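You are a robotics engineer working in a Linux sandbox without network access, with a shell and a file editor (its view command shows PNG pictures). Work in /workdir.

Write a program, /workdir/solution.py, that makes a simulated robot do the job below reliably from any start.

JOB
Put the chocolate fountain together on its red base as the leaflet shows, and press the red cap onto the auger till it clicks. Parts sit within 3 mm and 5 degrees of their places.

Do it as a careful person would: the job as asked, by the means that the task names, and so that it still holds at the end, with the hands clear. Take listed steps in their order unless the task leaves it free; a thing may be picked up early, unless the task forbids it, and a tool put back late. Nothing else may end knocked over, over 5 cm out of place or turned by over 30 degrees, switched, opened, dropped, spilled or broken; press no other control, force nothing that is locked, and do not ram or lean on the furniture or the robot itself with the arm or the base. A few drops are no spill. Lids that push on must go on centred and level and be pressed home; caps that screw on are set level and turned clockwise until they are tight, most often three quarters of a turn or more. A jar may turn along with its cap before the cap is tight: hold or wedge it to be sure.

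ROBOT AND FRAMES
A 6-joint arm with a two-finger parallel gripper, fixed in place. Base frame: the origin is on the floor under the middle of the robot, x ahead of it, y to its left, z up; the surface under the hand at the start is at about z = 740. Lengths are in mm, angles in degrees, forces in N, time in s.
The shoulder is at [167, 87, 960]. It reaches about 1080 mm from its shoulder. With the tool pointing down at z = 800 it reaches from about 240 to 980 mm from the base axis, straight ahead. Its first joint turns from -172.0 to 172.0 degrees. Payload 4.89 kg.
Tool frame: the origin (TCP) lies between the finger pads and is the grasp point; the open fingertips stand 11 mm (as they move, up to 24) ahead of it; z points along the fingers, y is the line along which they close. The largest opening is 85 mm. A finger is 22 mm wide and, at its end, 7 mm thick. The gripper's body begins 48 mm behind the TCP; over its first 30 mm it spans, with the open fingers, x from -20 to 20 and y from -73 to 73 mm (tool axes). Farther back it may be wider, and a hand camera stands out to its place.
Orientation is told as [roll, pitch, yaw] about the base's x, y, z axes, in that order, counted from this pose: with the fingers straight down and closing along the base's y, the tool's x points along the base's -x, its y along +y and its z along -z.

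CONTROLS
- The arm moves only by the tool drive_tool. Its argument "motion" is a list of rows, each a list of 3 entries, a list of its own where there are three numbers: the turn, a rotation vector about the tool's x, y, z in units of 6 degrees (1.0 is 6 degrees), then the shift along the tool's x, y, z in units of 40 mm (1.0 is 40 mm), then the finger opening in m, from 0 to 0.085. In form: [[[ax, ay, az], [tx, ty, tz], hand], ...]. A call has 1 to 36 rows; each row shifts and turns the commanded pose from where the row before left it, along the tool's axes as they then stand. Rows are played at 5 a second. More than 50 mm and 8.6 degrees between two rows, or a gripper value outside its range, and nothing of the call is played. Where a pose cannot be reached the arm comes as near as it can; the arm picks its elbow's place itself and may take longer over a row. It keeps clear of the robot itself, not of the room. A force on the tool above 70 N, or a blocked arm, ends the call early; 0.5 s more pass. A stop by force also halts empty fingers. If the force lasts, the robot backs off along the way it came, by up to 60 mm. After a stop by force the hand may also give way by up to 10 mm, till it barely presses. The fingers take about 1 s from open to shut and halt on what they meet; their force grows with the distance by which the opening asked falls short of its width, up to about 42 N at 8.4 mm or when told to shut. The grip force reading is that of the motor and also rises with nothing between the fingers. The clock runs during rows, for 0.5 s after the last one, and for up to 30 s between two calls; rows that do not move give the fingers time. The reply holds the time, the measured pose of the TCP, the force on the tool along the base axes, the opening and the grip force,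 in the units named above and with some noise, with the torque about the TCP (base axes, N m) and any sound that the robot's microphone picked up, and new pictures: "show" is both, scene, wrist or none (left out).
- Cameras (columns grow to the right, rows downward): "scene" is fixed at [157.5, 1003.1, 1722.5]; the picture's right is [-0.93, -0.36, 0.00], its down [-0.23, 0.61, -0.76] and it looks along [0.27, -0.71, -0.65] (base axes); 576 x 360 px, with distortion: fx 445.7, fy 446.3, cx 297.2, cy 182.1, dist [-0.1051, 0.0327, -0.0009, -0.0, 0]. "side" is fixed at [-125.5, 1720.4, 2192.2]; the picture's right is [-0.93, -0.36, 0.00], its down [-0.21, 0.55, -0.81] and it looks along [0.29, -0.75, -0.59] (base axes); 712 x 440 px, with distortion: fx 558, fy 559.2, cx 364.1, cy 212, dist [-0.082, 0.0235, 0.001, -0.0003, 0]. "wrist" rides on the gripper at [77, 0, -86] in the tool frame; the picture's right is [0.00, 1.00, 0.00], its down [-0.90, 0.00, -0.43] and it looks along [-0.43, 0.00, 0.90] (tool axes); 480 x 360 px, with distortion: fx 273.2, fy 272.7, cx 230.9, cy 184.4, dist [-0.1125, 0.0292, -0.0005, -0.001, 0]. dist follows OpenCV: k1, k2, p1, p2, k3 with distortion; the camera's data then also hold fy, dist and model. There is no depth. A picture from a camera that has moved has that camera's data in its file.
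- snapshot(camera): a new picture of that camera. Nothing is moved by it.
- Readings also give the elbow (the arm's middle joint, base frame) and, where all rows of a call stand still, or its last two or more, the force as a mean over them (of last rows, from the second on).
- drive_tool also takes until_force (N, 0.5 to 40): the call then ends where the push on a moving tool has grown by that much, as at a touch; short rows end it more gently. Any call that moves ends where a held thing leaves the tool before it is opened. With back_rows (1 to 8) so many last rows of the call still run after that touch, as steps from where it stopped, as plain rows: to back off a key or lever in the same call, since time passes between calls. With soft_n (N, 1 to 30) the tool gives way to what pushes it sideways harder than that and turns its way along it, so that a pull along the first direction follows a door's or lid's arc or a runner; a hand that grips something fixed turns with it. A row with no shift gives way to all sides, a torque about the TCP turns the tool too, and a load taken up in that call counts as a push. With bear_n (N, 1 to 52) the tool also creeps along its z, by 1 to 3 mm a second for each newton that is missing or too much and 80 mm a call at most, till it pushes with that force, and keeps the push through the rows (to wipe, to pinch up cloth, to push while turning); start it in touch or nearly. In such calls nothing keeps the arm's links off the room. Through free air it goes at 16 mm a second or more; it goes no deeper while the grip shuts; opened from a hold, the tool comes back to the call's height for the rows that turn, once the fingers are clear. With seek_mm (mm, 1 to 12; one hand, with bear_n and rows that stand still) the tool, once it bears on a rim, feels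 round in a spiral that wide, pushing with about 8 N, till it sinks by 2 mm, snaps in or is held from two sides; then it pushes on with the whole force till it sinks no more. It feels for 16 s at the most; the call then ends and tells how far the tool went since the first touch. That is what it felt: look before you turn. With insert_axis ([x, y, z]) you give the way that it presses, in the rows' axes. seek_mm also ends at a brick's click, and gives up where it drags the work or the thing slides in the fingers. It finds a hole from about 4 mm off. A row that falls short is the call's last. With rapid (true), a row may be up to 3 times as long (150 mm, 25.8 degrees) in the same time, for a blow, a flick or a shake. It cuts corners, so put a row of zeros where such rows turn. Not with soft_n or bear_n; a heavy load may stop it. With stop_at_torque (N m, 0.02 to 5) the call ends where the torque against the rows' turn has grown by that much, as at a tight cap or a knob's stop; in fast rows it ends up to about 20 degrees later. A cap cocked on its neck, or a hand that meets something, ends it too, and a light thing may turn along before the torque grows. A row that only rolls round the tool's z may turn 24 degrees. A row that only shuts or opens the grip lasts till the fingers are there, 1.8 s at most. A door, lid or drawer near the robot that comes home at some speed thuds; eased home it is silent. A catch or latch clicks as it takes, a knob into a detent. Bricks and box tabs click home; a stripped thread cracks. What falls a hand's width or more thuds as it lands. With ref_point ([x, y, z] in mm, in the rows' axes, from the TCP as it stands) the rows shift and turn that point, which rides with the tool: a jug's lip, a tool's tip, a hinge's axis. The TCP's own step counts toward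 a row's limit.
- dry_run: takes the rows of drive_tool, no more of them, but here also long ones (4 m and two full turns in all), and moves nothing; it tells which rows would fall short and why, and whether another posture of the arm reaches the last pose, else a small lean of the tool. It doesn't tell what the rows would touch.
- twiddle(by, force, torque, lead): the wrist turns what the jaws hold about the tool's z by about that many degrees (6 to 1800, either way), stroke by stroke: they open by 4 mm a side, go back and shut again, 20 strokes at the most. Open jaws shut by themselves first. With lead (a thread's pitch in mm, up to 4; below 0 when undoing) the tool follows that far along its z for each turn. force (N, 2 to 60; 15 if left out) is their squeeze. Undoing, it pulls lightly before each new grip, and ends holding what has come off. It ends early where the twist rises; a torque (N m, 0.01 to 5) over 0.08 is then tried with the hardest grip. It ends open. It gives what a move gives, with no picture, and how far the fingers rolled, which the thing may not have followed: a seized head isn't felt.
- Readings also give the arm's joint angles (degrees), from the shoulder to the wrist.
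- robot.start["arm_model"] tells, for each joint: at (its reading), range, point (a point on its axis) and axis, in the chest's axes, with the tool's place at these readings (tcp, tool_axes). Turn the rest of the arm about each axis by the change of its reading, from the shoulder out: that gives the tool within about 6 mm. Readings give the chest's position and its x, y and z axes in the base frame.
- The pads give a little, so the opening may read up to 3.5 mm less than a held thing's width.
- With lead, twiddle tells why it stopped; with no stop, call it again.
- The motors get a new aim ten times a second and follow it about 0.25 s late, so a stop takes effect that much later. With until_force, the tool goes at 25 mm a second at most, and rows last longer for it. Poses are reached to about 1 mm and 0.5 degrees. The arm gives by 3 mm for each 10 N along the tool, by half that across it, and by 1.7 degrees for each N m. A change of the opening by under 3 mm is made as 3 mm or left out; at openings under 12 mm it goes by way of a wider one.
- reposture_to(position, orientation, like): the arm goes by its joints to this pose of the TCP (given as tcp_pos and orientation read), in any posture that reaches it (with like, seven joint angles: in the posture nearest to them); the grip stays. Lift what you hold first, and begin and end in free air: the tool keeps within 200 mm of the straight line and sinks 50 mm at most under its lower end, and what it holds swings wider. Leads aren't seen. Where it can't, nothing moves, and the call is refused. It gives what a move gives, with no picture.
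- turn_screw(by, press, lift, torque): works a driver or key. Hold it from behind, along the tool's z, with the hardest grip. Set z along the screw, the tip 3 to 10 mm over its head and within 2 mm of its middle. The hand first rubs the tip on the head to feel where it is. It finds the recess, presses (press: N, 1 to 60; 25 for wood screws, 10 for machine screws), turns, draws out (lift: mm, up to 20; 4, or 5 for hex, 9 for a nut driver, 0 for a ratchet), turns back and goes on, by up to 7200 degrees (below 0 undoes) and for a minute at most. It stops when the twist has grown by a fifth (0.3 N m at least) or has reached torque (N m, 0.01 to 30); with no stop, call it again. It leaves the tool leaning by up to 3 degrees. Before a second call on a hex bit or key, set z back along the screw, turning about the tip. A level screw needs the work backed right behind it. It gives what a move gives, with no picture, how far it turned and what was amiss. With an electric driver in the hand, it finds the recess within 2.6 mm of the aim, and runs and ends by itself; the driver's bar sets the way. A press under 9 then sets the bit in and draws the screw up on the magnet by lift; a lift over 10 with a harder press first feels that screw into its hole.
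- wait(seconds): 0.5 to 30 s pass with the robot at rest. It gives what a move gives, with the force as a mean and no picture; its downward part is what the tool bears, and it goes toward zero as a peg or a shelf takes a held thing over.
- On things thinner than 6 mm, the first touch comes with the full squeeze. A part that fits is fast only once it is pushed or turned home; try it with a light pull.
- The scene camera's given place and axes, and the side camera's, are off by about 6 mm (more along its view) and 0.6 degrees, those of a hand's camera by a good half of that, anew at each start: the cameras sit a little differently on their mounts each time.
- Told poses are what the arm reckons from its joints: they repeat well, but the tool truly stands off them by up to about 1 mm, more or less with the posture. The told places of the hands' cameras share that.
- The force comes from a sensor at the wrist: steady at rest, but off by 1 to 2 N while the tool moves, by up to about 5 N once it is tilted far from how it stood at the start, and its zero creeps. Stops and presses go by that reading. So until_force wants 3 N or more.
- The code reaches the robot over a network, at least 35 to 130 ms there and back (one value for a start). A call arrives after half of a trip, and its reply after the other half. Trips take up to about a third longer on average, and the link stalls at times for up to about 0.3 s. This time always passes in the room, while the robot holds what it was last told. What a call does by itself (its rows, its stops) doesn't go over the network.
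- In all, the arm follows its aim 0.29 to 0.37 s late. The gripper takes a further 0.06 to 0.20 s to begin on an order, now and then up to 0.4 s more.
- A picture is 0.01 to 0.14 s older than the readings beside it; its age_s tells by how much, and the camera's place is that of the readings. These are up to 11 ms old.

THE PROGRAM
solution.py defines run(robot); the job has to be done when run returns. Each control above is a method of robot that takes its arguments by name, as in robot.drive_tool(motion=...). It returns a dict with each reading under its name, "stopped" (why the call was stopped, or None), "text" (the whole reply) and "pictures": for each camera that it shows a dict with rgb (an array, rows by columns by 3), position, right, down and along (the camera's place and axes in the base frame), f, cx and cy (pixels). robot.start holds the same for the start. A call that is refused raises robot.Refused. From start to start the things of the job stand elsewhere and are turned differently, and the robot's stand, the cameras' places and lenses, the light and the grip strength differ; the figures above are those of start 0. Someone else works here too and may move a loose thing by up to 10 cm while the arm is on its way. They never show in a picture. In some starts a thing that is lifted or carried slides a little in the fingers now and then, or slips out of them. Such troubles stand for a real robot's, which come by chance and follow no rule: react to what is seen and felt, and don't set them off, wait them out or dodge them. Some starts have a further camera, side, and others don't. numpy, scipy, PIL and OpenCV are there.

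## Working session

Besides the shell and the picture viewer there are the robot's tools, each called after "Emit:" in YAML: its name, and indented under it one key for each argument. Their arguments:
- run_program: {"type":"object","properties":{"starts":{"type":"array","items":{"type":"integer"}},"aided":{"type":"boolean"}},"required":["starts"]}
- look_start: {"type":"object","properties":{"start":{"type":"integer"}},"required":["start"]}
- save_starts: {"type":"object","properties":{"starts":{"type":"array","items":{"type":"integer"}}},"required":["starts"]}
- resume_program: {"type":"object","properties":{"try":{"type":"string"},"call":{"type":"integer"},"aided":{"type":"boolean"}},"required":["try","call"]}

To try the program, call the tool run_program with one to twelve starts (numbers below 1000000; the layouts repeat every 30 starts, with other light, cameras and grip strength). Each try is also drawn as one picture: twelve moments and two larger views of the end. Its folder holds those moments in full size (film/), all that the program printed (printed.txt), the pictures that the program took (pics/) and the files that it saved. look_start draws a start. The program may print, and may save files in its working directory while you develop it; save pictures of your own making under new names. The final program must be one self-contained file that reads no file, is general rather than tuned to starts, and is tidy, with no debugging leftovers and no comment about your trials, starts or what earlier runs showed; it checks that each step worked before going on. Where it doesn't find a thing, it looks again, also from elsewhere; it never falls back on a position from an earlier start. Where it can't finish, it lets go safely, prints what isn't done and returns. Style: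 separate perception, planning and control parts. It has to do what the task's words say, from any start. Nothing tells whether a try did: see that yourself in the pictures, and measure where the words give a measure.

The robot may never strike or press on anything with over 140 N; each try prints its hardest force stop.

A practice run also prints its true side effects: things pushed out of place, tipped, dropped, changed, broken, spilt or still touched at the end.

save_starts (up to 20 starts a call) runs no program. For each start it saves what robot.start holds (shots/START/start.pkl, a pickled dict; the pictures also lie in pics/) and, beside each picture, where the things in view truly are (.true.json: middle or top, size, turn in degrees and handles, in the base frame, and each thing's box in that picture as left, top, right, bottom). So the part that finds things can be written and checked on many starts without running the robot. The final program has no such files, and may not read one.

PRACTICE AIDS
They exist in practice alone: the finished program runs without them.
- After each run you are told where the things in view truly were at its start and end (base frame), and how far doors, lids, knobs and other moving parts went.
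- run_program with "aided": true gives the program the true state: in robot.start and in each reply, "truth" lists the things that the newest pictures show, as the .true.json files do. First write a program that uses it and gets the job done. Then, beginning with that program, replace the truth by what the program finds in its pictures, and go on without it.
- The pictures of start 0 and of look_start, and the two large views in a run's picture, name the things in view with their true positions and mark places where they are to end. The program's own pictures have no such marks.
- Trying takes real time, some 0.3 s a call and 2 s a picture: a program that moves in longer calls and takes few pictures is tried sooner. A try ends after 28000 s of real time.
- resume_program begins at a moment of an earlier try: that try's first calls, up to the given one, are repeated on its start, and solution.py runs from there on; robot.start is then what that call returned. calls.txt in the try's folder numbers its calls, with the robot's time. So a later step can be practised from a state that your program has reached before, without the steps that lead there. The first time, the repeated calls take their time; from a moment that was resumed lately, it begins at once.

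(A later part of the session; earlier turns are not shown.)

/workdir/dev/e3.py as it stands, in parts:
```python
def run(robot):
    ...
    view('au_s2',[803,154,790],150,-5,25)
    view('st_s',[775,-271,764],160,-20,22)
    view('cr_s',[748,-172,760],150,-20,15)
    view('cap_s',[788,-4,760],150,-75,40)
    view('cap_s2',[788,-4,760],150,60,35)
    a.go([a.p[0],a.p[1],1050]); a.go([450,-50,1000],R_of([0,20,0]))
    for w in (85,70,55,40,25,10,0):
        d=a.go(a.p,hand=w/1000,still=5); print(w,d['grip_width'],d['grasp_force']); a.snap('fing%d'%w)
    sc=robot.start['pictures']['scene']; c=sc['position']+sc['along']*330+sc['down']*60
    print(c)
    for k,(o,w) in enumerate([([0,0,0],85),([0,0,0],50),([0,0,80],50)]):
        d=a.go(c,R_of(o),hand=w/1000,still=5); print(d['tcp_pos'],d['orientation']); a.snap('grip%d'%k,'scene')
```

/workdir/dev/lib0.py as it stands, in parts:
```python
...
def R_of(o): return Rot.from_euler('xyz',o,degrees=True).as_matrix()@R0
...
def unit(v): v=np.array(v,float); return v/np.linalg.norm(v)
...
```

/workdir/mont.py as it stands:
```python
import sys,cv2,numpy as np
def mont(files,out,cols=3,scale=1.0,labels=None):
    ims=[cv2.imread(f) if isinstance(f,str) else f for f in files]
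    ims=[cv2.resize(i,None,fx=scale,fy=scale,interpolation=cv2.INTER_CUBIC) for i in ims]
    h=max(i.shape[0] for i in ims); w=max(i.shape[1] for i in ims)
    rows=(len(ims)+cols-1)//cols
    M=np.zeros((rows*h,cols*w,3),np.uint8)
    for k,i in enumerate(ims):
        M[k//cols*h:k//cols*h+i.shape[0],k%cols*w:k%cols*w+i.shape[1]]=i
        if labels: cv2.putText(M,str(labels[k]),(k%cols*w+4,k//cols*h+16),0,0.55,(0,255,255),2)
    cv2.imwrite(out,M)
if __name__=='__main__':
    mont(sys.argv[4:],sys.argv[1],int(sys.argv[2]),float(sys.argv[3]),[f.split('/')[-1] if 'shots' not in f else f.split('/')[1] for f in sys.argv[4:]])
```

Emit:
run_program:
  starts: [7]

```text
start 7: the program ran to its end; ended at 117 s after 74 calls; force stops 0; side effects: none; picture: runs/005_start7/film.png
truly, at the start (base frame, mm): fountain base middle [659.0, 33.0, 793.0], turned -92.0 degrees; fountain basin middle [627.0, 256.0, 767.0], turned -170.0 degrees; auger middle [803.0, 154.0, 825.0], turned -92.0 degrees; fountain tower middle [806.0, 234.0, 820.0], turned -92.0 degrees; large tier middle [649.0, -316.0, 764.0], turned -103.0 degrees; middle tier middle [561.0, -122.0, 764.0], turned -22.0 degrees; small tier middle [775.0, -271.0, 764.0], turned -92.0 degrees; fountain crown middle [748.0, -172.0, 760.0], turned 94.0 degrees; auger cap middle [788.0, -4.0, 760.0], turned -149.0 degrees
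truly, at the end (base frame, mm): fountain base middle [659.0, 33.0, 793.0], turned -92.0 degrees; fountain basin middle [627.0, 256.0, 767.0], turned -170.0 degrees; auger middle [803.0, 154.0, 825.0], turned -92.0 degrees; fountain tower middle [806.0, 234.0, 820.0], turned -92.0 degrees; large tier middle [649.0, -316.0, 764.0], turned -103.0 degrees; middle tier middle [561.0, -122.0, 764.0], turned -22.0 degrees; small tier middle [775.0, -271.0, 764.0], turned -92.0 degrees; fountain crown middle [748.0, -172.0, 760.0], turned 94.0 degrees; auger cap middle [788.0, -4.0, 760.0], turned -149.0 degrees
base_s [555.4  33.  847.3] [  0.  -56.5   0. ] [556.3, 33.4, 846.8] [0.7, -56.6, -0.6]
base_s2 [639.2  33.  868.9] [  0.  -49.5   0. ] [639.9, 32.9, 868.9] [-0.2, -49.7, 0.1]
basin_s [522.  217.8 819.6] [ -0.  -54.5  20. ] [522.7, 218.3, 819.1] [0.5, -54.5, 19.8]
basin_s2 [598.9 245.8 830.5] [ -0.  -29.5  20. ] [597.9, 245.4, 831.0] [0.0, -29.6, 19.9]
mt_s [ 503.7 -101.2  810.1] [  0.  -52.5 -20. ] [502.5, -100.9, 809.6] [-0.1, -52.4, -19.8]
lt_s [ 582.5 -291.8  812.2] [  0.  -52.5 -20. ] [583.0, -291.7, 812.6] [-0.1, -52.7, -20.1]
tw_s [764.1 263.4 872. ] [  0.  -59.5 -35. ] [764.1, 263.6, 872.0] [-0.1, -59.6, -35.1]
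au_s [767.3 160.3 885.7] [  0.  -59.5 -10. ] [766.9, 159.9, 885.4] [-0.3, -59.4, -9.6]
au_s2 [781.2 155.9 836. ] [  0.  -39.5  -5. ] [781.8, 156.4, 836.8] [0.1, -39.6, -4.9]
st_s [ 743.5 -259.5  812.5] [ -0.  -42.5 -20. ] [743.4, -259.0, 812.4] [0.3, -42.5, -20.3]
cr_s [ 720.3 -161.9  801.5] [ -0.  -49.5 -20. ] [720.4, -162.3, 801.6] [-0.2, -49.5, -19.9]
cap_s [785.6   4.9 810. ] [  0.  -24.5 -75. ] [784.9, 4.0, 809.8] [-0.2, -24.5, -75.0]
cap_s2 [781.2 -15.7 809.1] [  0.  -29.5  60. ] [781.5, -16.1, 808.9] [0.0, -29.3, 60.1]
85 85.0 0.0
70 70.3 0.0
55 55.3 0.1
40 40.2 0.1
25 25.2 0.1
10 10.5 0.1
0 0.0 25.3
[ 514.467  409.125 1247.708]
[515.2, 410.1, 1245.3] [-0.1, 0.0, -0.1]
[514.5, 408.7, 1247.2] [-0.1, 0.0, -0.1]
[514.4, 408.7, 1247.2] [-0.1, 0.1, 80.1]
```

```bash
cd /workdir; python3 -c "
from mont import *
r='runs/005_start7/'
def c(n,w=140,h=None): 
    h=h or w
    return cv2.imread(r+n+'.png')[max(0,184-h):184+h,231-w:231+w].copy()
mont([c(n,120,80) for n in ('base_s','base_s2','basin_s','basin_s2','mt_s','lt_s')],'v/a.png',3,2.5)
mont([c(n,70,175) for n in ('tw_s','au_s','au_s2')],'v/b.png',3,3)
mont([c(n,80,55) for n in ('st_s','cr_s','cap_s','cap_s2')],'v/c.png',2,3.5)
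mont([r+'grip%d.png'%k for k in range(3)]+[r+'fing%d.png'%k for k in (70,40,10)],'v/d.png',3,1)
"
```

```text
(no output)
```

View /workdir/v/a.png

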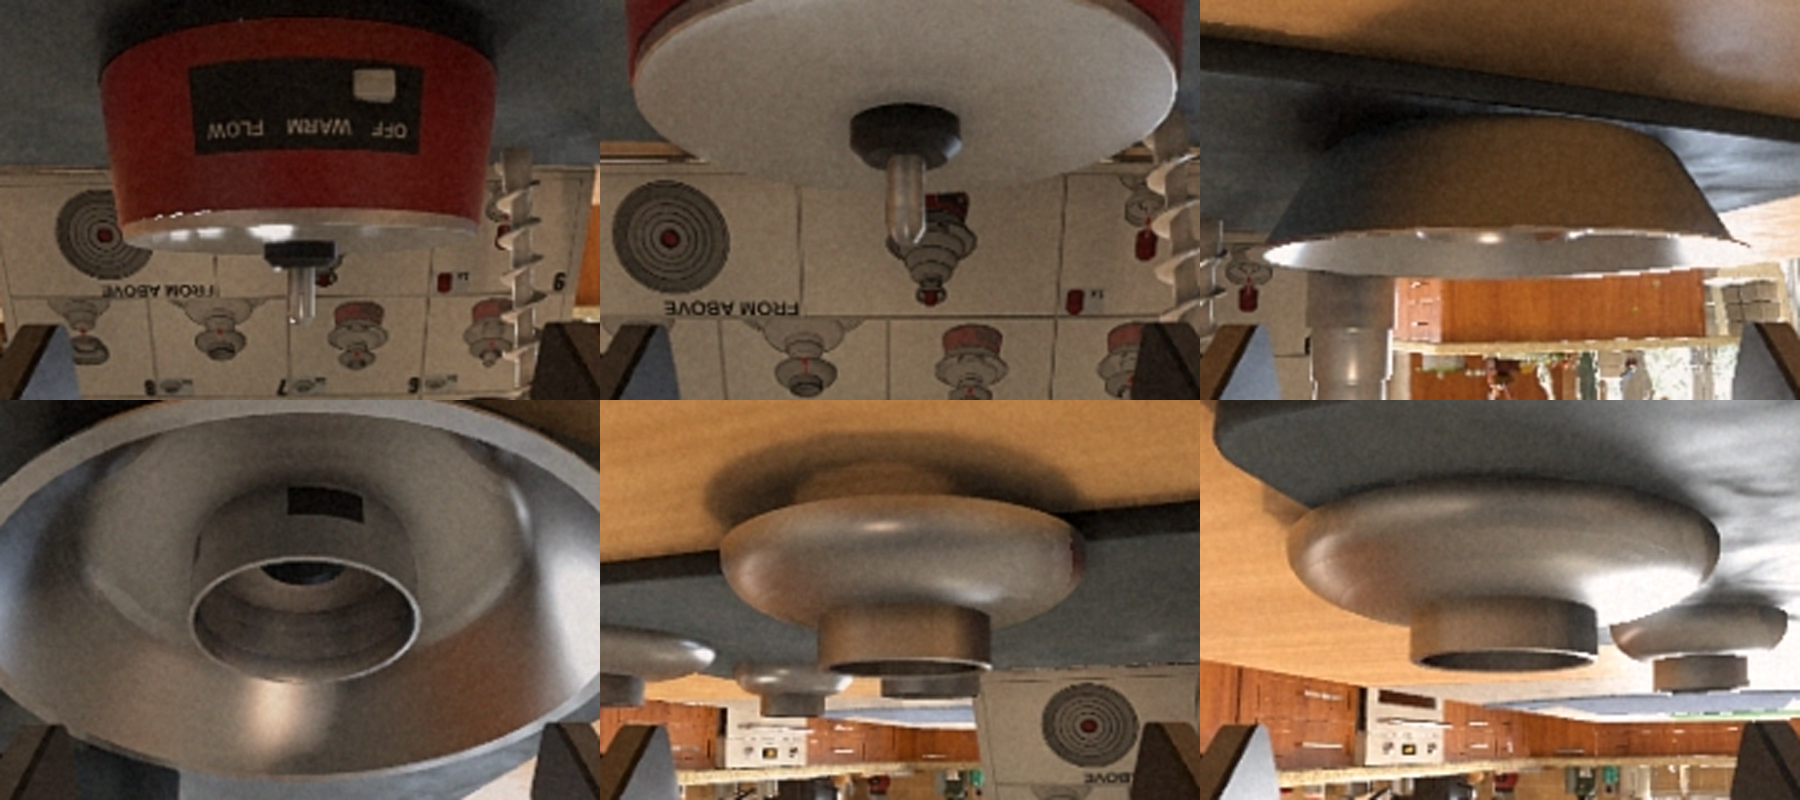

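View /workdir/v/b.png

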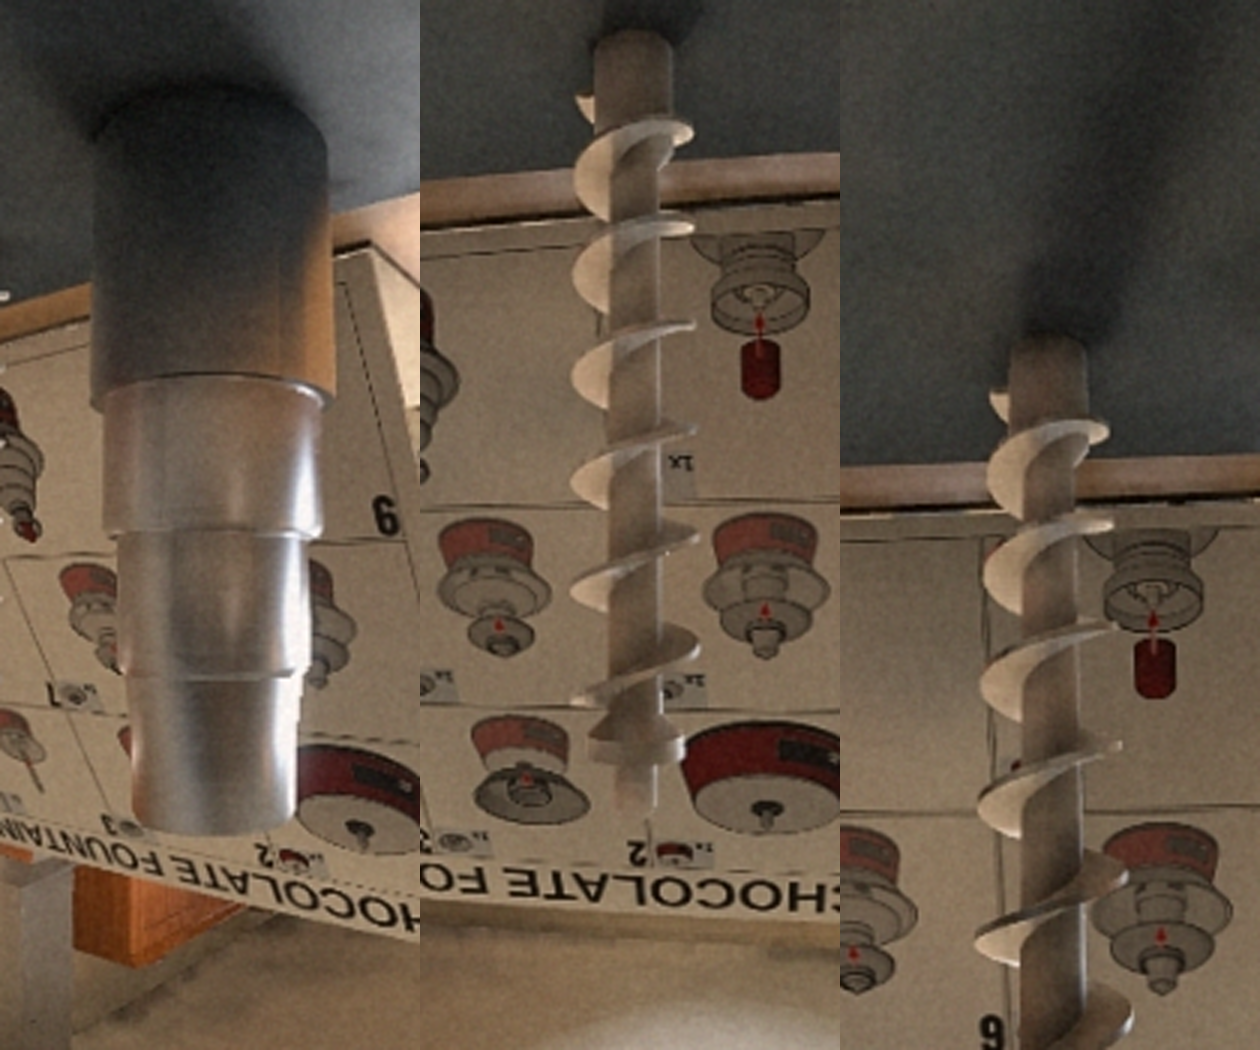

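View /workdir/v/c.png

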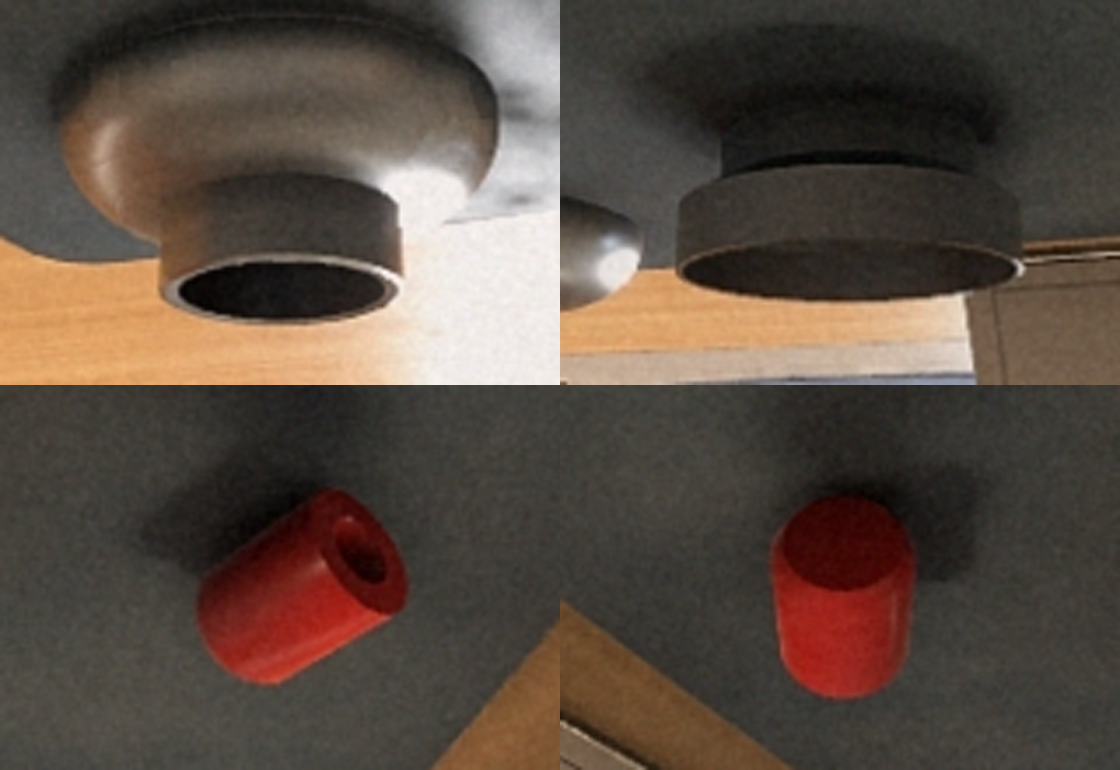

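View /workdir/v/d.png

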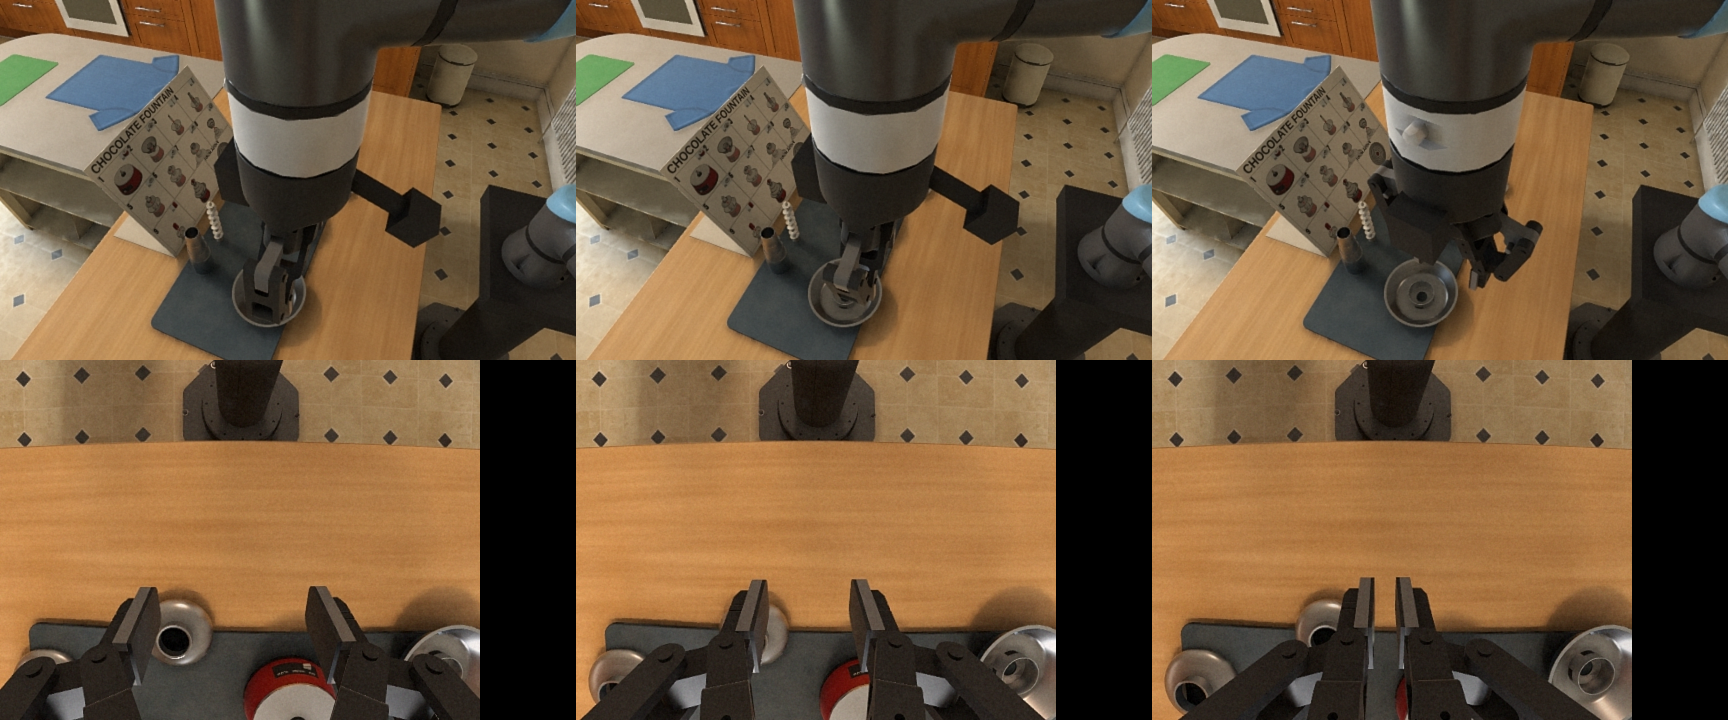

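```bash
cd /workdir; cat > dev/chk.py <<'E'
import sys; sys.path.insert(0,'dev')
from lib0 import *
import glob
for s in list(range(0,30,4))+[30,60]:
    d=pickle.load(open(f'shots/{s}/start.pkl','rb')); w=d['pictures']['wrist']; R=R_of(d['orientation'])
    Rc=np.array([w['right'],w['down'],w['along']]).T
    print(s,(R.T@(w['position']-d['tcp_pos'])).round(2),Rot.from_matrix(CAMR.T@R.T@Rc).as_rotvec(degrees=True).round(2),w['f'],w['fy'],w['cx'],w['cy'],w['dist'])
M=[]
for f in sorted(glob.glob('runs/00[45]*/*.pkl')):
    d=pickle.load(open(f,'rb')); w=d['pic']; R=d['R']
    if 'grip' in f: continue
    Rc=np.array([w['right'],w['down'],w['along']]).T
    M.append(np.r_[R.T@(w['position']-d['p']),Rot.from_matrix(CAMR.T@R.T@Rc).as_rotvec(degrees=True)])
print(np.median(M,0).round(3),np.std(M,0).round(3))
E
python3 dev/chk.py
cat > dev/rect.py <<'E'
import sys; sys.path.insert(0,'dev'); sys.path.insert(0,'.')
from lib0 import *
from mont import mont
def proj(w,X):
    Rc=np.array([w['right'],w['down'],w['along']]).T
    q=(X-w['position'])@Rc; x=q[...,0]/q[...,2]; y=q[...,1]/q[...,2]; k1,k2,p1,p2,_=w['dist']; r=x*x+y*y; g=1+k1*r+k2*r*r
    return np.stack([w['f']*(x*g+2*p1*x*y+p2*(r+2*x*x))+w['cx'],w['fy']*(y*g+p1*(r+2*y*y)+2*p2*x*y)+w['cy']],-1)
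def rect(f,c,rr,z0,z1,S=6,gam=0.6):
    w=pickle.load(open(f,'rb'))['pic']; v=np.array([c[0],c[1],0])-w['position']; v[2]=0; v=unit(v); e=np.cross(v,[0,0,1])
    r=np.arange(-rr,rr,1/S); z=np.arange(z1,z0,-1/S)
    X=np.array([c[0],c[1],749.])+r[None,:,None]*e+z[:,None,None]*np.array([0,0,1.])
    u=proj(w,X).astype('f4'); im=cv2.remap(w['rgb'][:,:,::-1].copy(),u[...,0],u[...,1],cv2.INTER_CUBIC)
    im=(255*(im/255.)**gam).astype('u1')
    for zz in range(0,z1,10):
        y=int((z1-zz)*S); im[y,::4]=(0,255,0); cv2.putText(im,str(zz),(0,y),0,0.4,(0,255,255),1)
    for r_ in range(-rr//10*10+10,rr,10):
        x=int((r_+rr)*S); im[::4,x]=(0,255,0)
    return im
if __name__=='__main__':
    r='runs/005_start7/'
    mont([rect(r+'tw_s.pkl',(806,234),35,-5,160),rect(r+'au_s.pkl',(803,154),35,-5,160),rect(r+'base_s2.pkl',(659,33),25,40,100,10)],'v/a.png',3)
E
python3 dev/rect.py
```

```text
0 [ 77.7  -0.1 -86.6] [-0.   -0.08 -0.03] 273.2 272.7 230.9 184.4 [-0.1125  0.0292 -0.0005 -0.001   0.    ]
4 [ 76.2  -0.6 -86.7] [-0.03  0.05  0.03] 273.2 272.7 230.9 184.4 [-0.1125  0.0292 -0.0005 -0.001   0.    ]
8 [ 77.25  -0.6  -86.63] [ 0.11  0.01 -0.03] 273.2 272.7 230.9 184.4 [-0.1125  0.0292 -0.0005 -0.001   0.    ]
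12 [ 77.25  -0.1  -86.43] [-0.   -0.04  0.07] 273.2 272.7 230.9 184.4 [-0.1125  0.0292 -0.0005 -0.001   0.    ]
16 [ 77.4    0.64 -86.3 ] [-0.01 -0.05 -0.01] 273.2 272.7 230.9 184.4 [-0.1125  0.0292 -0.0005 -0.001   0.    ]
20 [ 77.35  -0.8  -86.84] [-0.03 -0.07  0.01] 273.2 272.7 230.9 184.4 [-0.1125  0.0292 -0.0005 -0.001   0.    ]
24 [ 76.9   -1.27 -86.8 ] [-0.02  0.01 -0.04] 273.2 272.7 230.9 184.4 [-0.1125  0.0292 -0.0005 -0.001   0.    ]
28 [ 77.85   0.   -86.66] [ 0.    0.01 -0.06] 273.2 272.7 230.9 184.4 [-0.1125  0.0292 -0.0005 -0.001   0.    ]
30 [ 76.8   0.9 -87.2] [ 0.11 -0.01 -0.04] 273.2 272.7 230.9 184.4 [-0.1125  0.0292 -0.0005 -0.001   0.    ]
60 [ 76.15  -0.53 -86.83] [-0.04  0.05 -0.06] 273.2 272.7 230.9 184.4 [-0.1125  0.0292 -0.0005 -0.001   0.    ]
[ 7.7222e+01 -5.7200e-01 -8.6619e+01  3.0000e-02  4.1000e-02 -8.1000e-02] [0.434 0.213 0.275 0.029 0.064 0.034]Traceback (most recent call last):
  File "/workdir/dev/rect.py", line 21, in <module>
    mont([rect(r+'tw_s.pkl',(806,234),35,-5,160),rect(r+'au_s.pkl',(803,154),35,-5,160),rect(r+'base_s2.pkl',(659,33),25,40,100,10)],'v/a.png',3)
                                                                                        ~~~~^^^^^^^^^^^^^^^^^^^^^^^^^^^^^^^^^^^^^^^
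  File "/workdir/dev/rect.py", line 15, in rect
    y=int((z1-zz)*S); im[y,::4]=(0,255,0); cv2.putText(im,str(zz),(0,y),0,0.4,(0,255,255),1)
                      ~~^^^^^^^
IndexError: index 1000 is out of bounds for axis 0 with size 600
```

View /workdir/v/a.png

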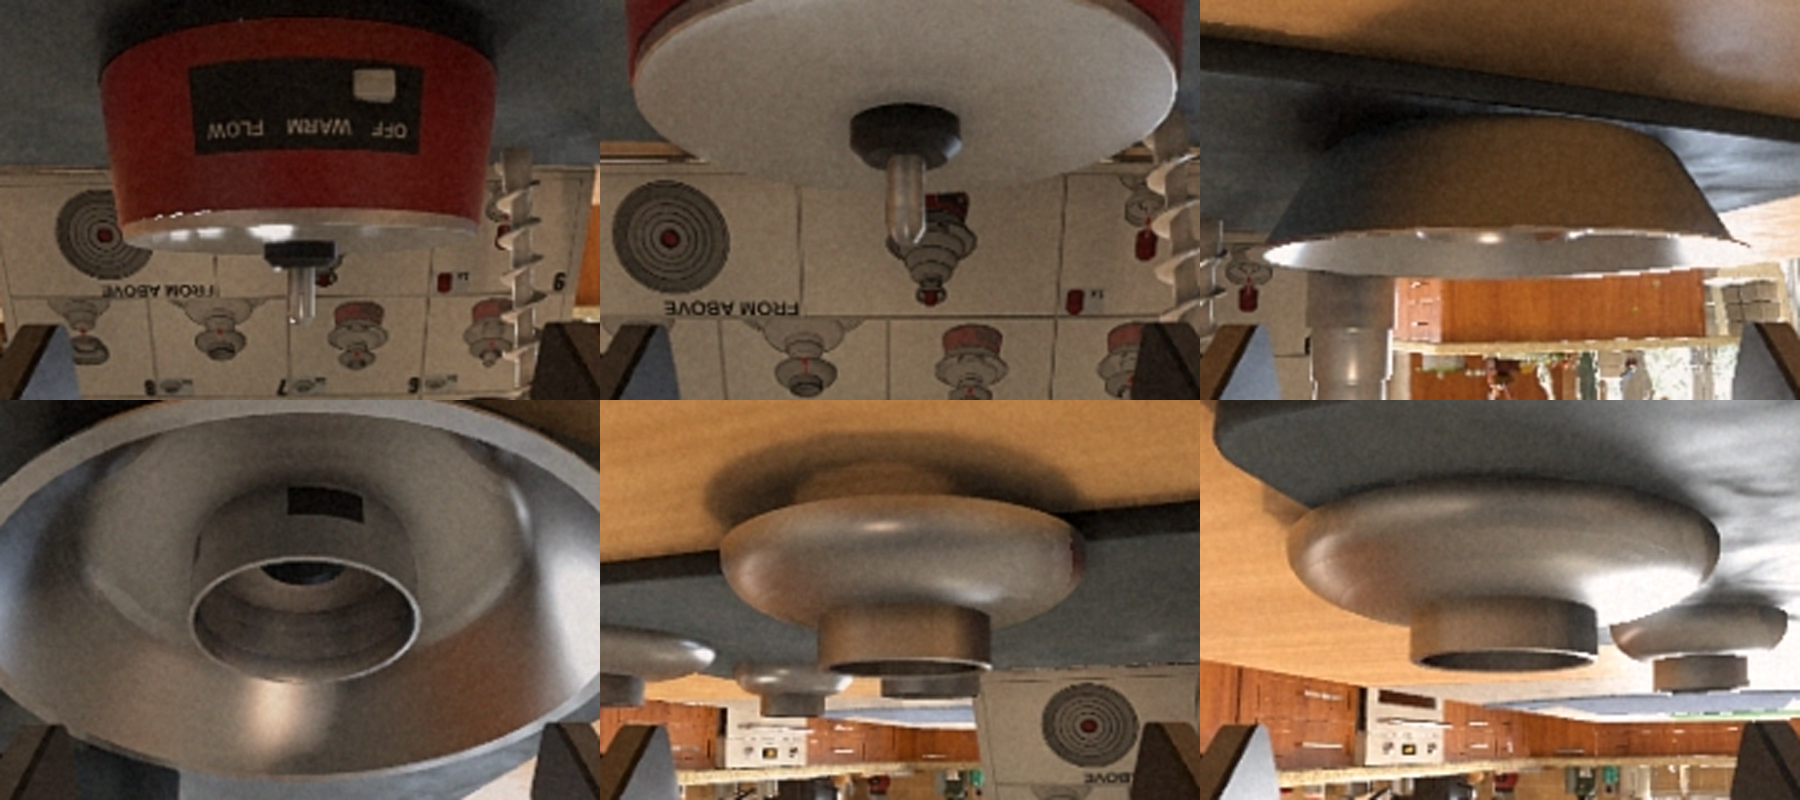

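```bash
cd /workdir; sed -i 's/for zz in range(0,z1,10):/for zz in range((z0\/\/10+1)*10,z1,10):/' dev/rect.py; python3 dev/rect.py; cat > dev/chk.py <<'E'
import sys; sys.path.insert(0,'dev')
from lib0 import *
import glob
for f in sorted(glob.glob('runs/005*/*.pkl')):
    d=pickle.load(open(f,'rb')); w=d['pic']; R=d['R']
    if 'grip' in f: continue
    Rc=np.array([w['right'],w['down'],w['along']]).T
    print(f[16:],np.r_[R.T@(w['position']-d['p']),Rot.from_matrix(CAMR.T@R.T@Rc).as_rotvec(degrees=True)].round(2))
E
python3 dev/chk.py
```

```text
au_s.pkl [ 7.643e+01 -5.300e-01 -8.699e+01  6.000e-02  9.000e-02 -2.000e-02]
au_s2.pkl [ 7.691e+01 -9.400e-01 -8.686e+01  2.000e-02  1.600e-01 -6.000e-02]
base_s.pkl [ 7.663e+01 -5.400e-01 -8.698e+01 -0.000e+00  1.200e-01 -2.000e-02]
base_s2.pkl [ 7.672e+01 -5.000e-01 -8.690e+01 -0.000e+00  1.300e-01 -3.000e-02]
basin_s.pkl [ 7.692e+01 -4.400e-01 -8.719e+01  4.000e-02  1.300e-01 -5.000e-02]
basin_s2.pkl [ 7.724e+01 -2.900e-01 -8.666e+01 -1.000e-02  6.000e-02 -1.100e-01]
cap_s.pkl [ 7.614e+01 -6.900e-01 -8.657e+01  2.000e-02  5.000e-02 -5.000e-02]
cap_s2.pkl [ 76.95   0.15 -86.98   0.1    0.12  -0.1 ]
cr_s.pkl [ 7.689e+01 -9.200e-01 -8.648e+01 -0.000e+00  1.200e-01 -3.000e-02]
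fing0.pkl [ 7.744e+01 -5.700e-01 -8.638e+01  3.000e-02 -2.000e-02 -9.000e-02]
fing10.pkl [ 7.744e+01 -5.700e-01 -8.638e+01  3.000e-02 -2.000e-02 -9.000e-02]
fing25.pkl [ 7.744e+01 -5.700e-01 -8.638e+01  3.000e-02 -2.000e-02 -9.000e-02]
fing40.pkl [ 7.744e+01 -5.700e-01 -8.638e+01  3.000e-02 -2.000e-02 -9.000e-02]
fing55.pkl [ 7.744e+01 -5.700e-01 -8.638e+01  3.000e-02 -2.000e-02 -9.000e-02]
fing70.pkl [ 7.744e+01 -5.700e-01 -8.638e+01  3.000e-02 -2.000e-02 -9.000e-02]
fing85.pkl [ 7.744e+01 -5.700e-01 -8.638e+01  3.000e-02 -2.000e-02 -9.000e-02]
lt_s.pkl [ 7.657e+01 -7.200e-01 -8.665e+01  5.000e-02  4.000e-02 -3.000e-02]
mt_s.pkl [ 7.665e+01 -8.200e-01 -8.675e+01  1.000e-02  1.000e-01 -4.000e-02]
st_s.pkl [ 7.676e+01 -6.100e-01 -8.689e+01  5.000e-02  1.100e-01 -3.000e-02]
tw_s.pkl [ 7.662e+01 -8.900e-01 -8.652e+01  5.000e-02  1.300e-01 -1.000e-02]
```

View /workdir/v/a.png

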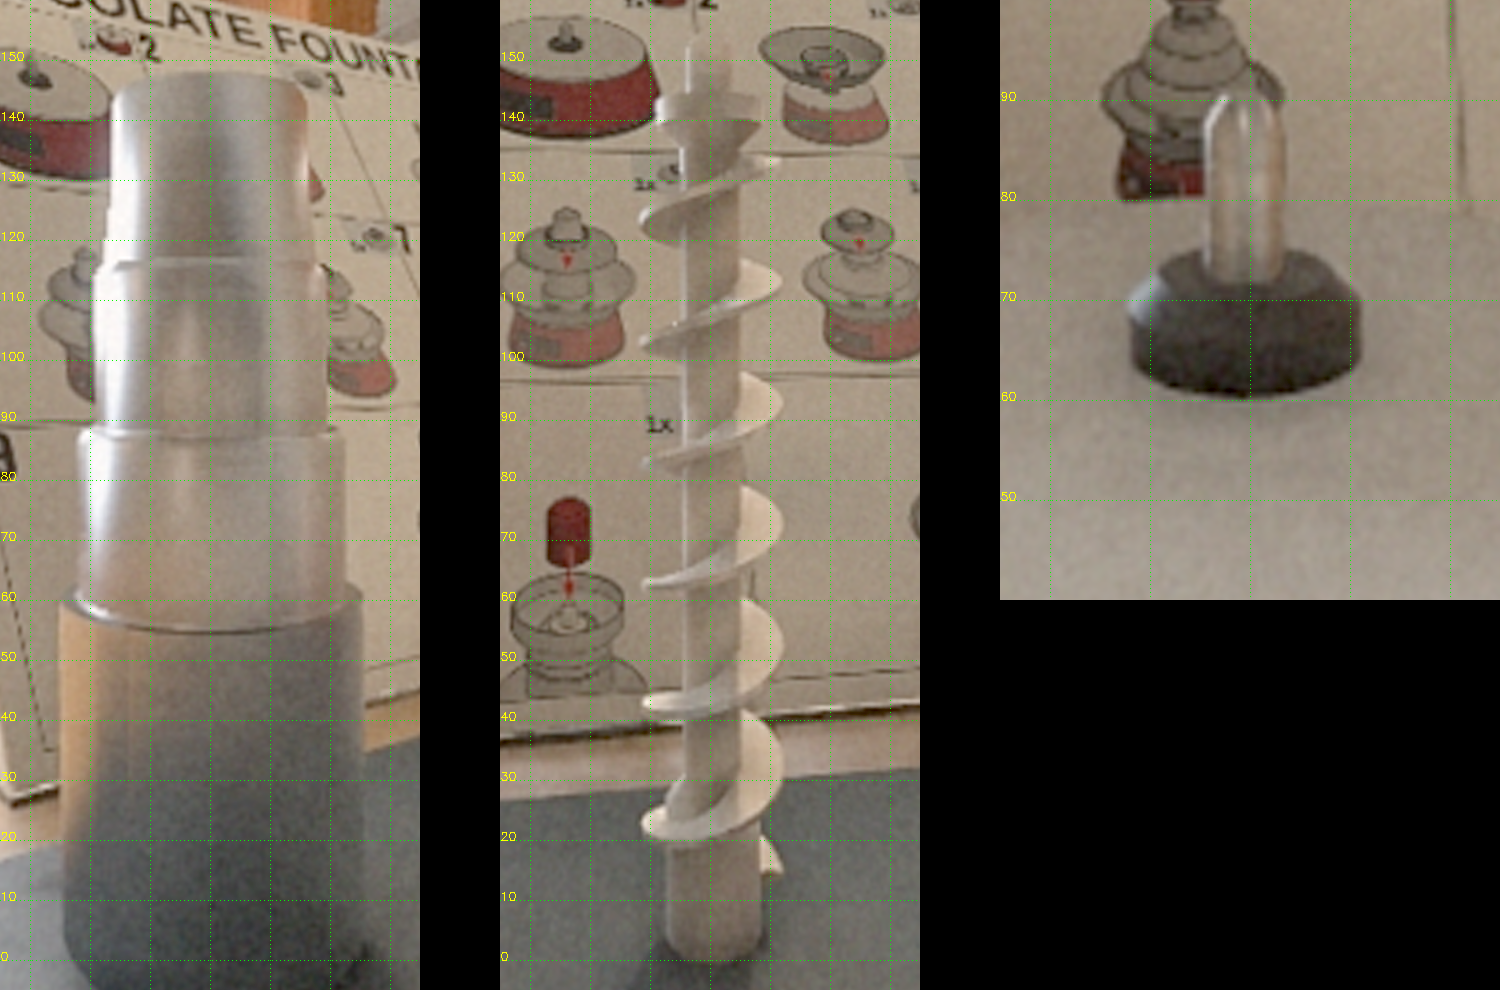

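```bash
cd /workdir; cat > dev/meas.py <<'E'
import sys; sys.path.insert(0,'dev'); sys.path.insert(0,'.')
from lib0 import *
from mont import mont
from scipy.optimize import least_squares
import glob
V={}
for f in glob.glob('runs/00[45]*/*.pkl'):
    n=os.path.basename(f)[:-4]
    if n.startswith(('grip','fing')): continue
    d=pickle.load(open(f,'rb')); w=d['pic']; d['Rc']=np.array([w['right'],w['down'],w['along']]).T
    d['img']=cv2.GaussianBlur(w['rgb'].astype('f4'),(0,0),0.6); V[n]=d
MODE='cam'
def campose(d,cal):
    if MODE=='cam': Rc,pc=d['Rc'],d['pic']['position']
    elif MODE=='tool': Rc=d['R']@CAMR; pc=d['p']+d['R']@np.array([77,-0.5,-86.6])
    else: Rc=d['Rc']; pc=d['p']+Rc@CAMR.T@np.array([77,-0.5,-86.6])
    return Rc@Rot.from_rotvec(cal[3:6],degrees=True).as_matrix(), pc+Rc@cal[:3]
def proj(d,X,cal):
    w=d['pic']; Rc,pc=campose(d,cal)
    q=(X-pc)@Rc; x=q[...,0]/q[...,2]; y=q[...,1]/q[...,2]; k1,k2,p1,p2,_=w['dist']; r=x*x+y*y; g=(1+k1*r+k2*r*r)*(1+(cal[6] if len(cal)>6 else 0)/100)
    return np.stack([w['f']*(x*g+2*p1*x*y+p2*(r+2*x*x))+w['cx'],w['fy']*(y*g+p1*(r+2*y*y)+2*p2*x*y)+w['cy']],-1)
C=dict(base=(659,33),basin=(627,256),au=(803,154),tw=(806,234),lt=(649,-316),mt=(561,-122),st=(775,-271),cr=(748,-172))
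def ringmap(key,views,cal,c,rs,zs,n=90):
    ph=np.arange(n)*2*np.pi/n; e=np.stack([np.cos(ph),np.sin(ph),0*ph],-1); t=np.stack([-np.sin(ph),np.cos(ph),0*ph],-1)
    X=np.array([c[0],c[1],749.])+rs[None,:,None,None]*e+zs[:,None,None,None]*np.array([0,0,1.])
    out=[]
    for v in views:
        d=V[v]; u=proj(d,X,cal); T=proj(d,X+0.1*t,cal)-u; T/=np.linalg.norm(T,axis=-1,keepdims=True)
        g=np.sqrt(d['img'].mean(2))*16; gx=cv2.Sobel(g,cv2.CV_32F,1,0,ksize=1)/2; gy=cv2.Sobel(g,cv2.CV_32F,0,1,ksize=1)/2
        uu=u.reshape(len(zs),-1,2).astype('f4'); s=lambda a: cv2.remap(a,uu[...,0],uu[...,1],cv2.INTER_LINEAR).reshape(u.shape[:-1])
        a=np.abs(s(gx)*T[...,1]-s(gy)*T[...,0]); b=np.abs(s(gx)*T[...,0]+s(gy)*T[...,1])
        out.append(np.tanh(np.maximum(a-b,0)/12).mean(-1))
    return np.array(out)
def edges(d,u,nrm,W,pol=0):
    o=np.arange(-W-1,W+1.01,0.25); t=np.stack([-nrm[:,1],nrm[:,0]],-1); P=0
    for k in (-1,0,1):
        q=(u[:,None]+o[None,:,None]*nrm[:,None]+k*t[:,None]).astype('f4'); P=P+cv2.remap(d['img'],q[...,0],q[...,1],cv2.INTER_CUBIC)/3
    G=P[:,4:]-P[:,:-4]; o=o[2:-2]
    g=np.sqrt((G**2).mean(-1)) if pol==0 else np.maximum(pol*G.mean(-1),0)
    i=np.argmax(g[:,1:-1],1)+1; k=np.arange(len(u)); a,b,c=g[k,i-1],g[k,i],g[k,i+1]
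    ok=(b>=a)&(b>=c)&(b>4); return o[i]+0.25*0.5*(a-c)/np.minimum(a-2*b+c,-1e-6),ok
RINGS=[('base',56.5,60,0,['base_top','base_obl']),('base',11.5,60,1,['base_top']),('basin',80,36,0,['basin_top','basin_obl','basin_s2']),('basin',75.5,36,0,['basin_top','basin_obl','basin_s2']),
 ('lt',23.3,30,1,['lt_top','lt_obl']),('mt',20.3,30,1,['mt_top','mt_obl']),('st',17.3,30,1,['st_top','st_obl','st_s']),('cr',13,13,1,['cr_top','cr_obl']),('tw',15,142,1,['tw_top','au_top','tw_obl']),('basin',12,2,1,['basin_top','basin_obl'])]
def solve(cal0):
    keys=list(C); x=np.r_[cal0,np.array([C[k] for k in keys]).ravel(),np.array([r[1:3] for r in RINGS]).ravel()].astype(float); x0=x.copy(); nc=len(cal0)
    ph=np.arange(120)*2*np.pi/120; e=np.stack([np.cos(ph),np.sin(ph),0*ph],-1)
    def pts(x,j,dr=0):
        k=keys.index(RINGS[j][0]); r,z=x[nc+2*len(keys)+2*j:][:2]; return np.r_[x[nc+2*k:nc+2*k+2],749+z]+(r+dr)*e
    for W in (3,3,2,2,1.5,1.5):
        obs=[]
        for j,(k,_,_,pol,vs) in enumerate(RINGS):
            for v in vs:
                d=V[v]; u=proj(d,pts(x,j),x[:nc]); T=np.roll(u,-1,0)-np.roll(u,1,0); n=np.stack([T[:,1],-T[:,0]],-1); n/=np.linalg.norm(n,axis=1,keepdims=True)
                n*=np.sign(((u-u.mean(0))*n).sum(1))[:,None]
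                o,ok=edges(d,u,n,W,pol); obs.append((j,v,u+o[:,None]*n,n,ok))
        def res(x,split=False):
            r=[((proj(V[v],pts(x,j),x[:nc])-u)*n).sum(1)[ok] for j,v,u,n,ok in obs]
            if split: return r
            return np.concatenate(r+[(x[:6]-0)*0.05,(x[nc:nc+16]-x0[nc:nc+16])*2,(x[nc+16:]-x0[nc+16:])*np.array([[0.05,5 if R[2] in(30,36,142) else 0.05] for R in RINGS]).ravel()])
        x=least_squares(res,x,loss='cauchy',f_scale=0.4).x
    r=res(x,True); print(MODE,'cal',x[:nc].round(2),'mad',np.median(np.abs(np.concatenate(r))).round(3))
    return x,r,obs,keys,nc
if __name__=='__main__':
    for MODE in ('tool','mix','cam'):
        for c0 in (np.array([0,-2.,0,0,0,0,0]),np.array([0,-2.,0,0,0,0])):
            x,r,obs,keys,nc=solve(c0)
    for k,key in enumerate(keys): print(key,x[nc+2*k:nc+2*k+2].round(2))
    for j,R in enumerate(RINGS): print(R[0],x[nc+16+2*j:][:2].round(2),[(o[1],len(a),np.median(np.abs(a)).round(2)) for o,a in zip(obs,r) if o[0]==j])
    pickle.dump((x[:6],{key:x[nc+2*k:nc+2*k+2] for k,key in enumerate(keys)}),open('dev/cal7.pkl','wb'))
E
python3 dev/meas.py | sed 's/np.float64//g'
```

```text
tool cal [-1.45 -1.78 -1.96  0.27  0.42  0.16 -0.22] mad 0.117
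tool cal [-1.44 -1.79 -2.37  0.27  0.41  0.17] mad 0.117
mix cal [-1.54 -1.8  -1.61  0.23  0.5   0.18 -0.49] mad 0.117
mix cal [-1.54 -1.88 -2.48  0.23  0.48  0.2 ] mad 0.118
cam cal [-2.81 -0.88 -2.04  0.29  0.79 -0.03 -0.57] mad 0.109
cam cal [-2.78 -1.02 -2.93  0.28  0.76 -0.  ] mad 0.112
base [659.16  33.01]
basin [626.94 256.24]
au [803. 154.]
tw [805.36 233.37]
lt [ 648.76 -316.06]
mt [ 560.97 -122.42]
st [ 774.67 -271.15]
cr [ 747.39 -172.22]
base [55.82 62.54] [('base_top', 120, (0.12)), ('base_obl', 120, (0.13))]
base [12.29 59.98] [('base_top', 120, (0.07))]
basin [81.   36.95] [('basin_top', 114, (0.08)), ('basin_obl', 116, (0.14)), ('basin_s2', 107, (0.14))]
basin [75.86 36.54] [('basin_top', 115, (0.13)), ('basin_obl', 115, (0.12)), ('basin_s2', 106, (0.11))]
lt [22.87 31.29] [('lt_top', 107, (0.14)), ('lt_obl', 115, (0.16))]
mt [19.94 30.98] [('mt_top', 119, (0.1)), ('mt_obl', 120, (0.12))]
st [16.93 30.98] [('st_top', 113, (0.06)), ('st_obl', 120, (0.06)), ('st_s', 111, (0.18))]
cr [13.26 10.98] [('cr_top', 120, (0.13)), ('cr_obl', 120, (0.09))]
tw [ 14.31 143.39] [('tw_top', 120, (0.1)), ('au_top', 120, (0.12)), ('tw_obl', 120, (0.14))]
basin [12.45  4.02] [('basin_top', 120, (0.09)), ('basin_obl', 120, (0.13))]
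```

```bash
cd /workdir; cat > dev/rm.py <<'E'
import sys; sys.path.insert(0,'dev')
from meas import *
import meas
from scipy.ndimage import maximum_filter
cal,C=pickle.load(open('dev/cal7.pkl','rb'))
for key,views,R,Z in [('base',['base_top','base_obl','base_s','base_s2'],68,92),('basin',['basin_top','basin_obl','basin_s2'],83,40),('lt',['lt_top','lt_obl','lt_s'],63,34),('mt',['mt_top','mt_obl','mt_s'],52,34),('st',['st_top','st_obl','st_s'],41,34),('cr',['cr_top','cr_obl','cr_s'],30,26),('tw',['tw_top','au_top','tw_obl','tw_s'],28,146),('au',['au_top','tw_top','au_s','au_obl'],13,156)]:
    rs=np.arange(2,R,0.25); zs=np.arange(-2,Z,0.25)
    M=ringmap(key,views,cal,C[key],rs,zs,n=48); m=np.sqrt(M).mean(0)**2
    pk=np.argwhere((m==maximum_filter(m,(9,5)))&(m>0.07)); pk=sorted(pk,key=lambda i:-m[i[0],i[1]])[:12]
    print(key,'; '.join('r%.1f z%.1f %.2f'%(rs[j],zs[i],m[i,j]) for i,j in pk))
def rect(v,c,rr,z0,z1,S=7,gam=0.6):
    d=V[v]; a=np.array([c[0],c[1],0])-d['pic']['position']; a[2]=0; a=unit(a); e=np.cross(a,[0,0,1])
    r=np.arange(-rr,rr,1/S); z=np.arange(z1,z0,-1/S)
    X=np.array([c[0],c[1],750.])+r[None,:,None]*e+z[:,None,None]*np.array([0,0,1.])
    u=proj(d,X,cal).astype('f4'); im=cv2.remap(d['pic']['rgb'][:,:,::-1].copy(),u[...,0],u[...,1],cv2.INTER_CUBIC)
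    im=(255*(im/255.)**gam).astype('u1')
    for zz in range((z0//10+1)*10,z1,10):
        y=int((z1-zz)*S); im[y,::4]=(0,255,0); cv2.putText(im,str(zz),(0,y),0,0.4,(0,255,255),1)
    for r_ in range(-rr//10*10+10,rr,10):
        x=int((r_+rr)*S); im[::4,x]=(0,255,0)
    return im
mont([rect('lt_s',C['lt'],66,-15,40),rect('mt_s',C['mt'],66,-15,40),rect('cr_s',C['cr'],33,-8,32,10),rect('basin_s',C['basin'],85,-15,50,5.4)],'v/a.png',2)
E
python3 dev/rm.py
```

```text
base r11.8 z62.5 0.70; r56.0 z62.8 0.64; r4.0 z71.0 0.56; r56.2 z59.0 0.52; r12.0 z67.8 0.49; r8.8 z70.8 0.45; r5.2 z56.0 0.45; r5.5 z60.8 0.42; r2.0 z70.2 0.41; r5.0 z67.5 0.37; r4.0 z52.0 0.36; r60.0 z45.0 0.35
basin r27.5 z26.8 0.82; r81.0 z37.0 0.79; r12.2 z4.5 0.74; r75.8 z36.8 0.66; r29.2 z27.0 0.64; r12.5 z0.2 0.48; r58.5 z6.2 0.46; r57.5 z8.0 0.44; r12.2 z12.8 0.42; r74.8 z39.8 0.39; r31.0 z0.2 0.36; r30.0 z6.5 0.36
lt r22.8 z31.5 0.96; r24.8 z31.8 0.76; r25.8 z32.0 0.74; r22.0 z26.2 0.52; r23.0 z27.2 0.51; r22.8 z17.2 0.49; r59.5 z4.8 0.48; r27.0 z26.0 0.48; r58.2 z7.8 0.48; r25.0 z14.5 0.42; r25.2 z27.8 0.41; r25.5 z26.0 0.40
mt r19.8 z31.0 0.91; r21.8 z31.5 0.66; r23.0 z31.8 0.64; r20.0 z27.2 0.52; r19.0 z27.0 0.51; r20.5 z15.2 0.48; r21.5 z15.0 0.48; r23.8 z26.5 0.46; r49.0 z0.8 0.39; r24.5 z11.5 0.36; r4.0 z32.8 0.34; r26.0 z10.5 0.34
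st r16.8 z31.0 0.97; r18.8 z31.2 0.69; r20.0 z31.8 0.68; r17.2 z16.2 0.48; r16.5 z20.8 0.38; r20.8 z26.5 0.38; r20.2 z18.2 0.37; r17.8 z20.8 0.36; r36.8 z6.0 0.35; r17.8 z22.5 0.35; r33.0 z15.0 0.34; r35.5 z11.8 0.34
cr r27.0 z23.2 0.77; r25.8 z22.8 0.70; r13.0 z8.5 0.61; r13.2 z11.8 0.54; r13.2 z1.2 0.49; r27.0 z13.0 0.45; r13.0 z14.2 0.44; r12.2 z25.8 0.44; r12.5 z16.8 0.38; r28.8 z13.5 0.35; r12.8 z19.2 0.33; r28.8 z11.2 0.33
tw r14.2 z143.5 0.74; r16.0 z143.2 0.50; r15.0 z139.8 0.34; r25.5 z59.8 0.29; r14.2 z135.2 0.27; r12.5 z135.8 0.23; r25.8 z54.5 0.23; r22.8 z59.0 0.22; r21.8 z87.2 0.22; r27.5 z92.2 0.20; r19.2 z114.5 0.20; r25.8 z50.2 0.20
au r9.2 z142.0 0.53; r12.0 z129.5 0.43; r12.8 z30.8 0.40; r12.5 z26.0 0.40; r11.8 z127.5 0.39; r9.5 z138.0 0.39; r11.5 z133.2 0.36; r11.8 z22.0 0.36; r12.5 z110.0 0.35; r11.5 z20.2 0.34; r11.8 z18.2 0.34; r11.0 z137.2 0.34
```

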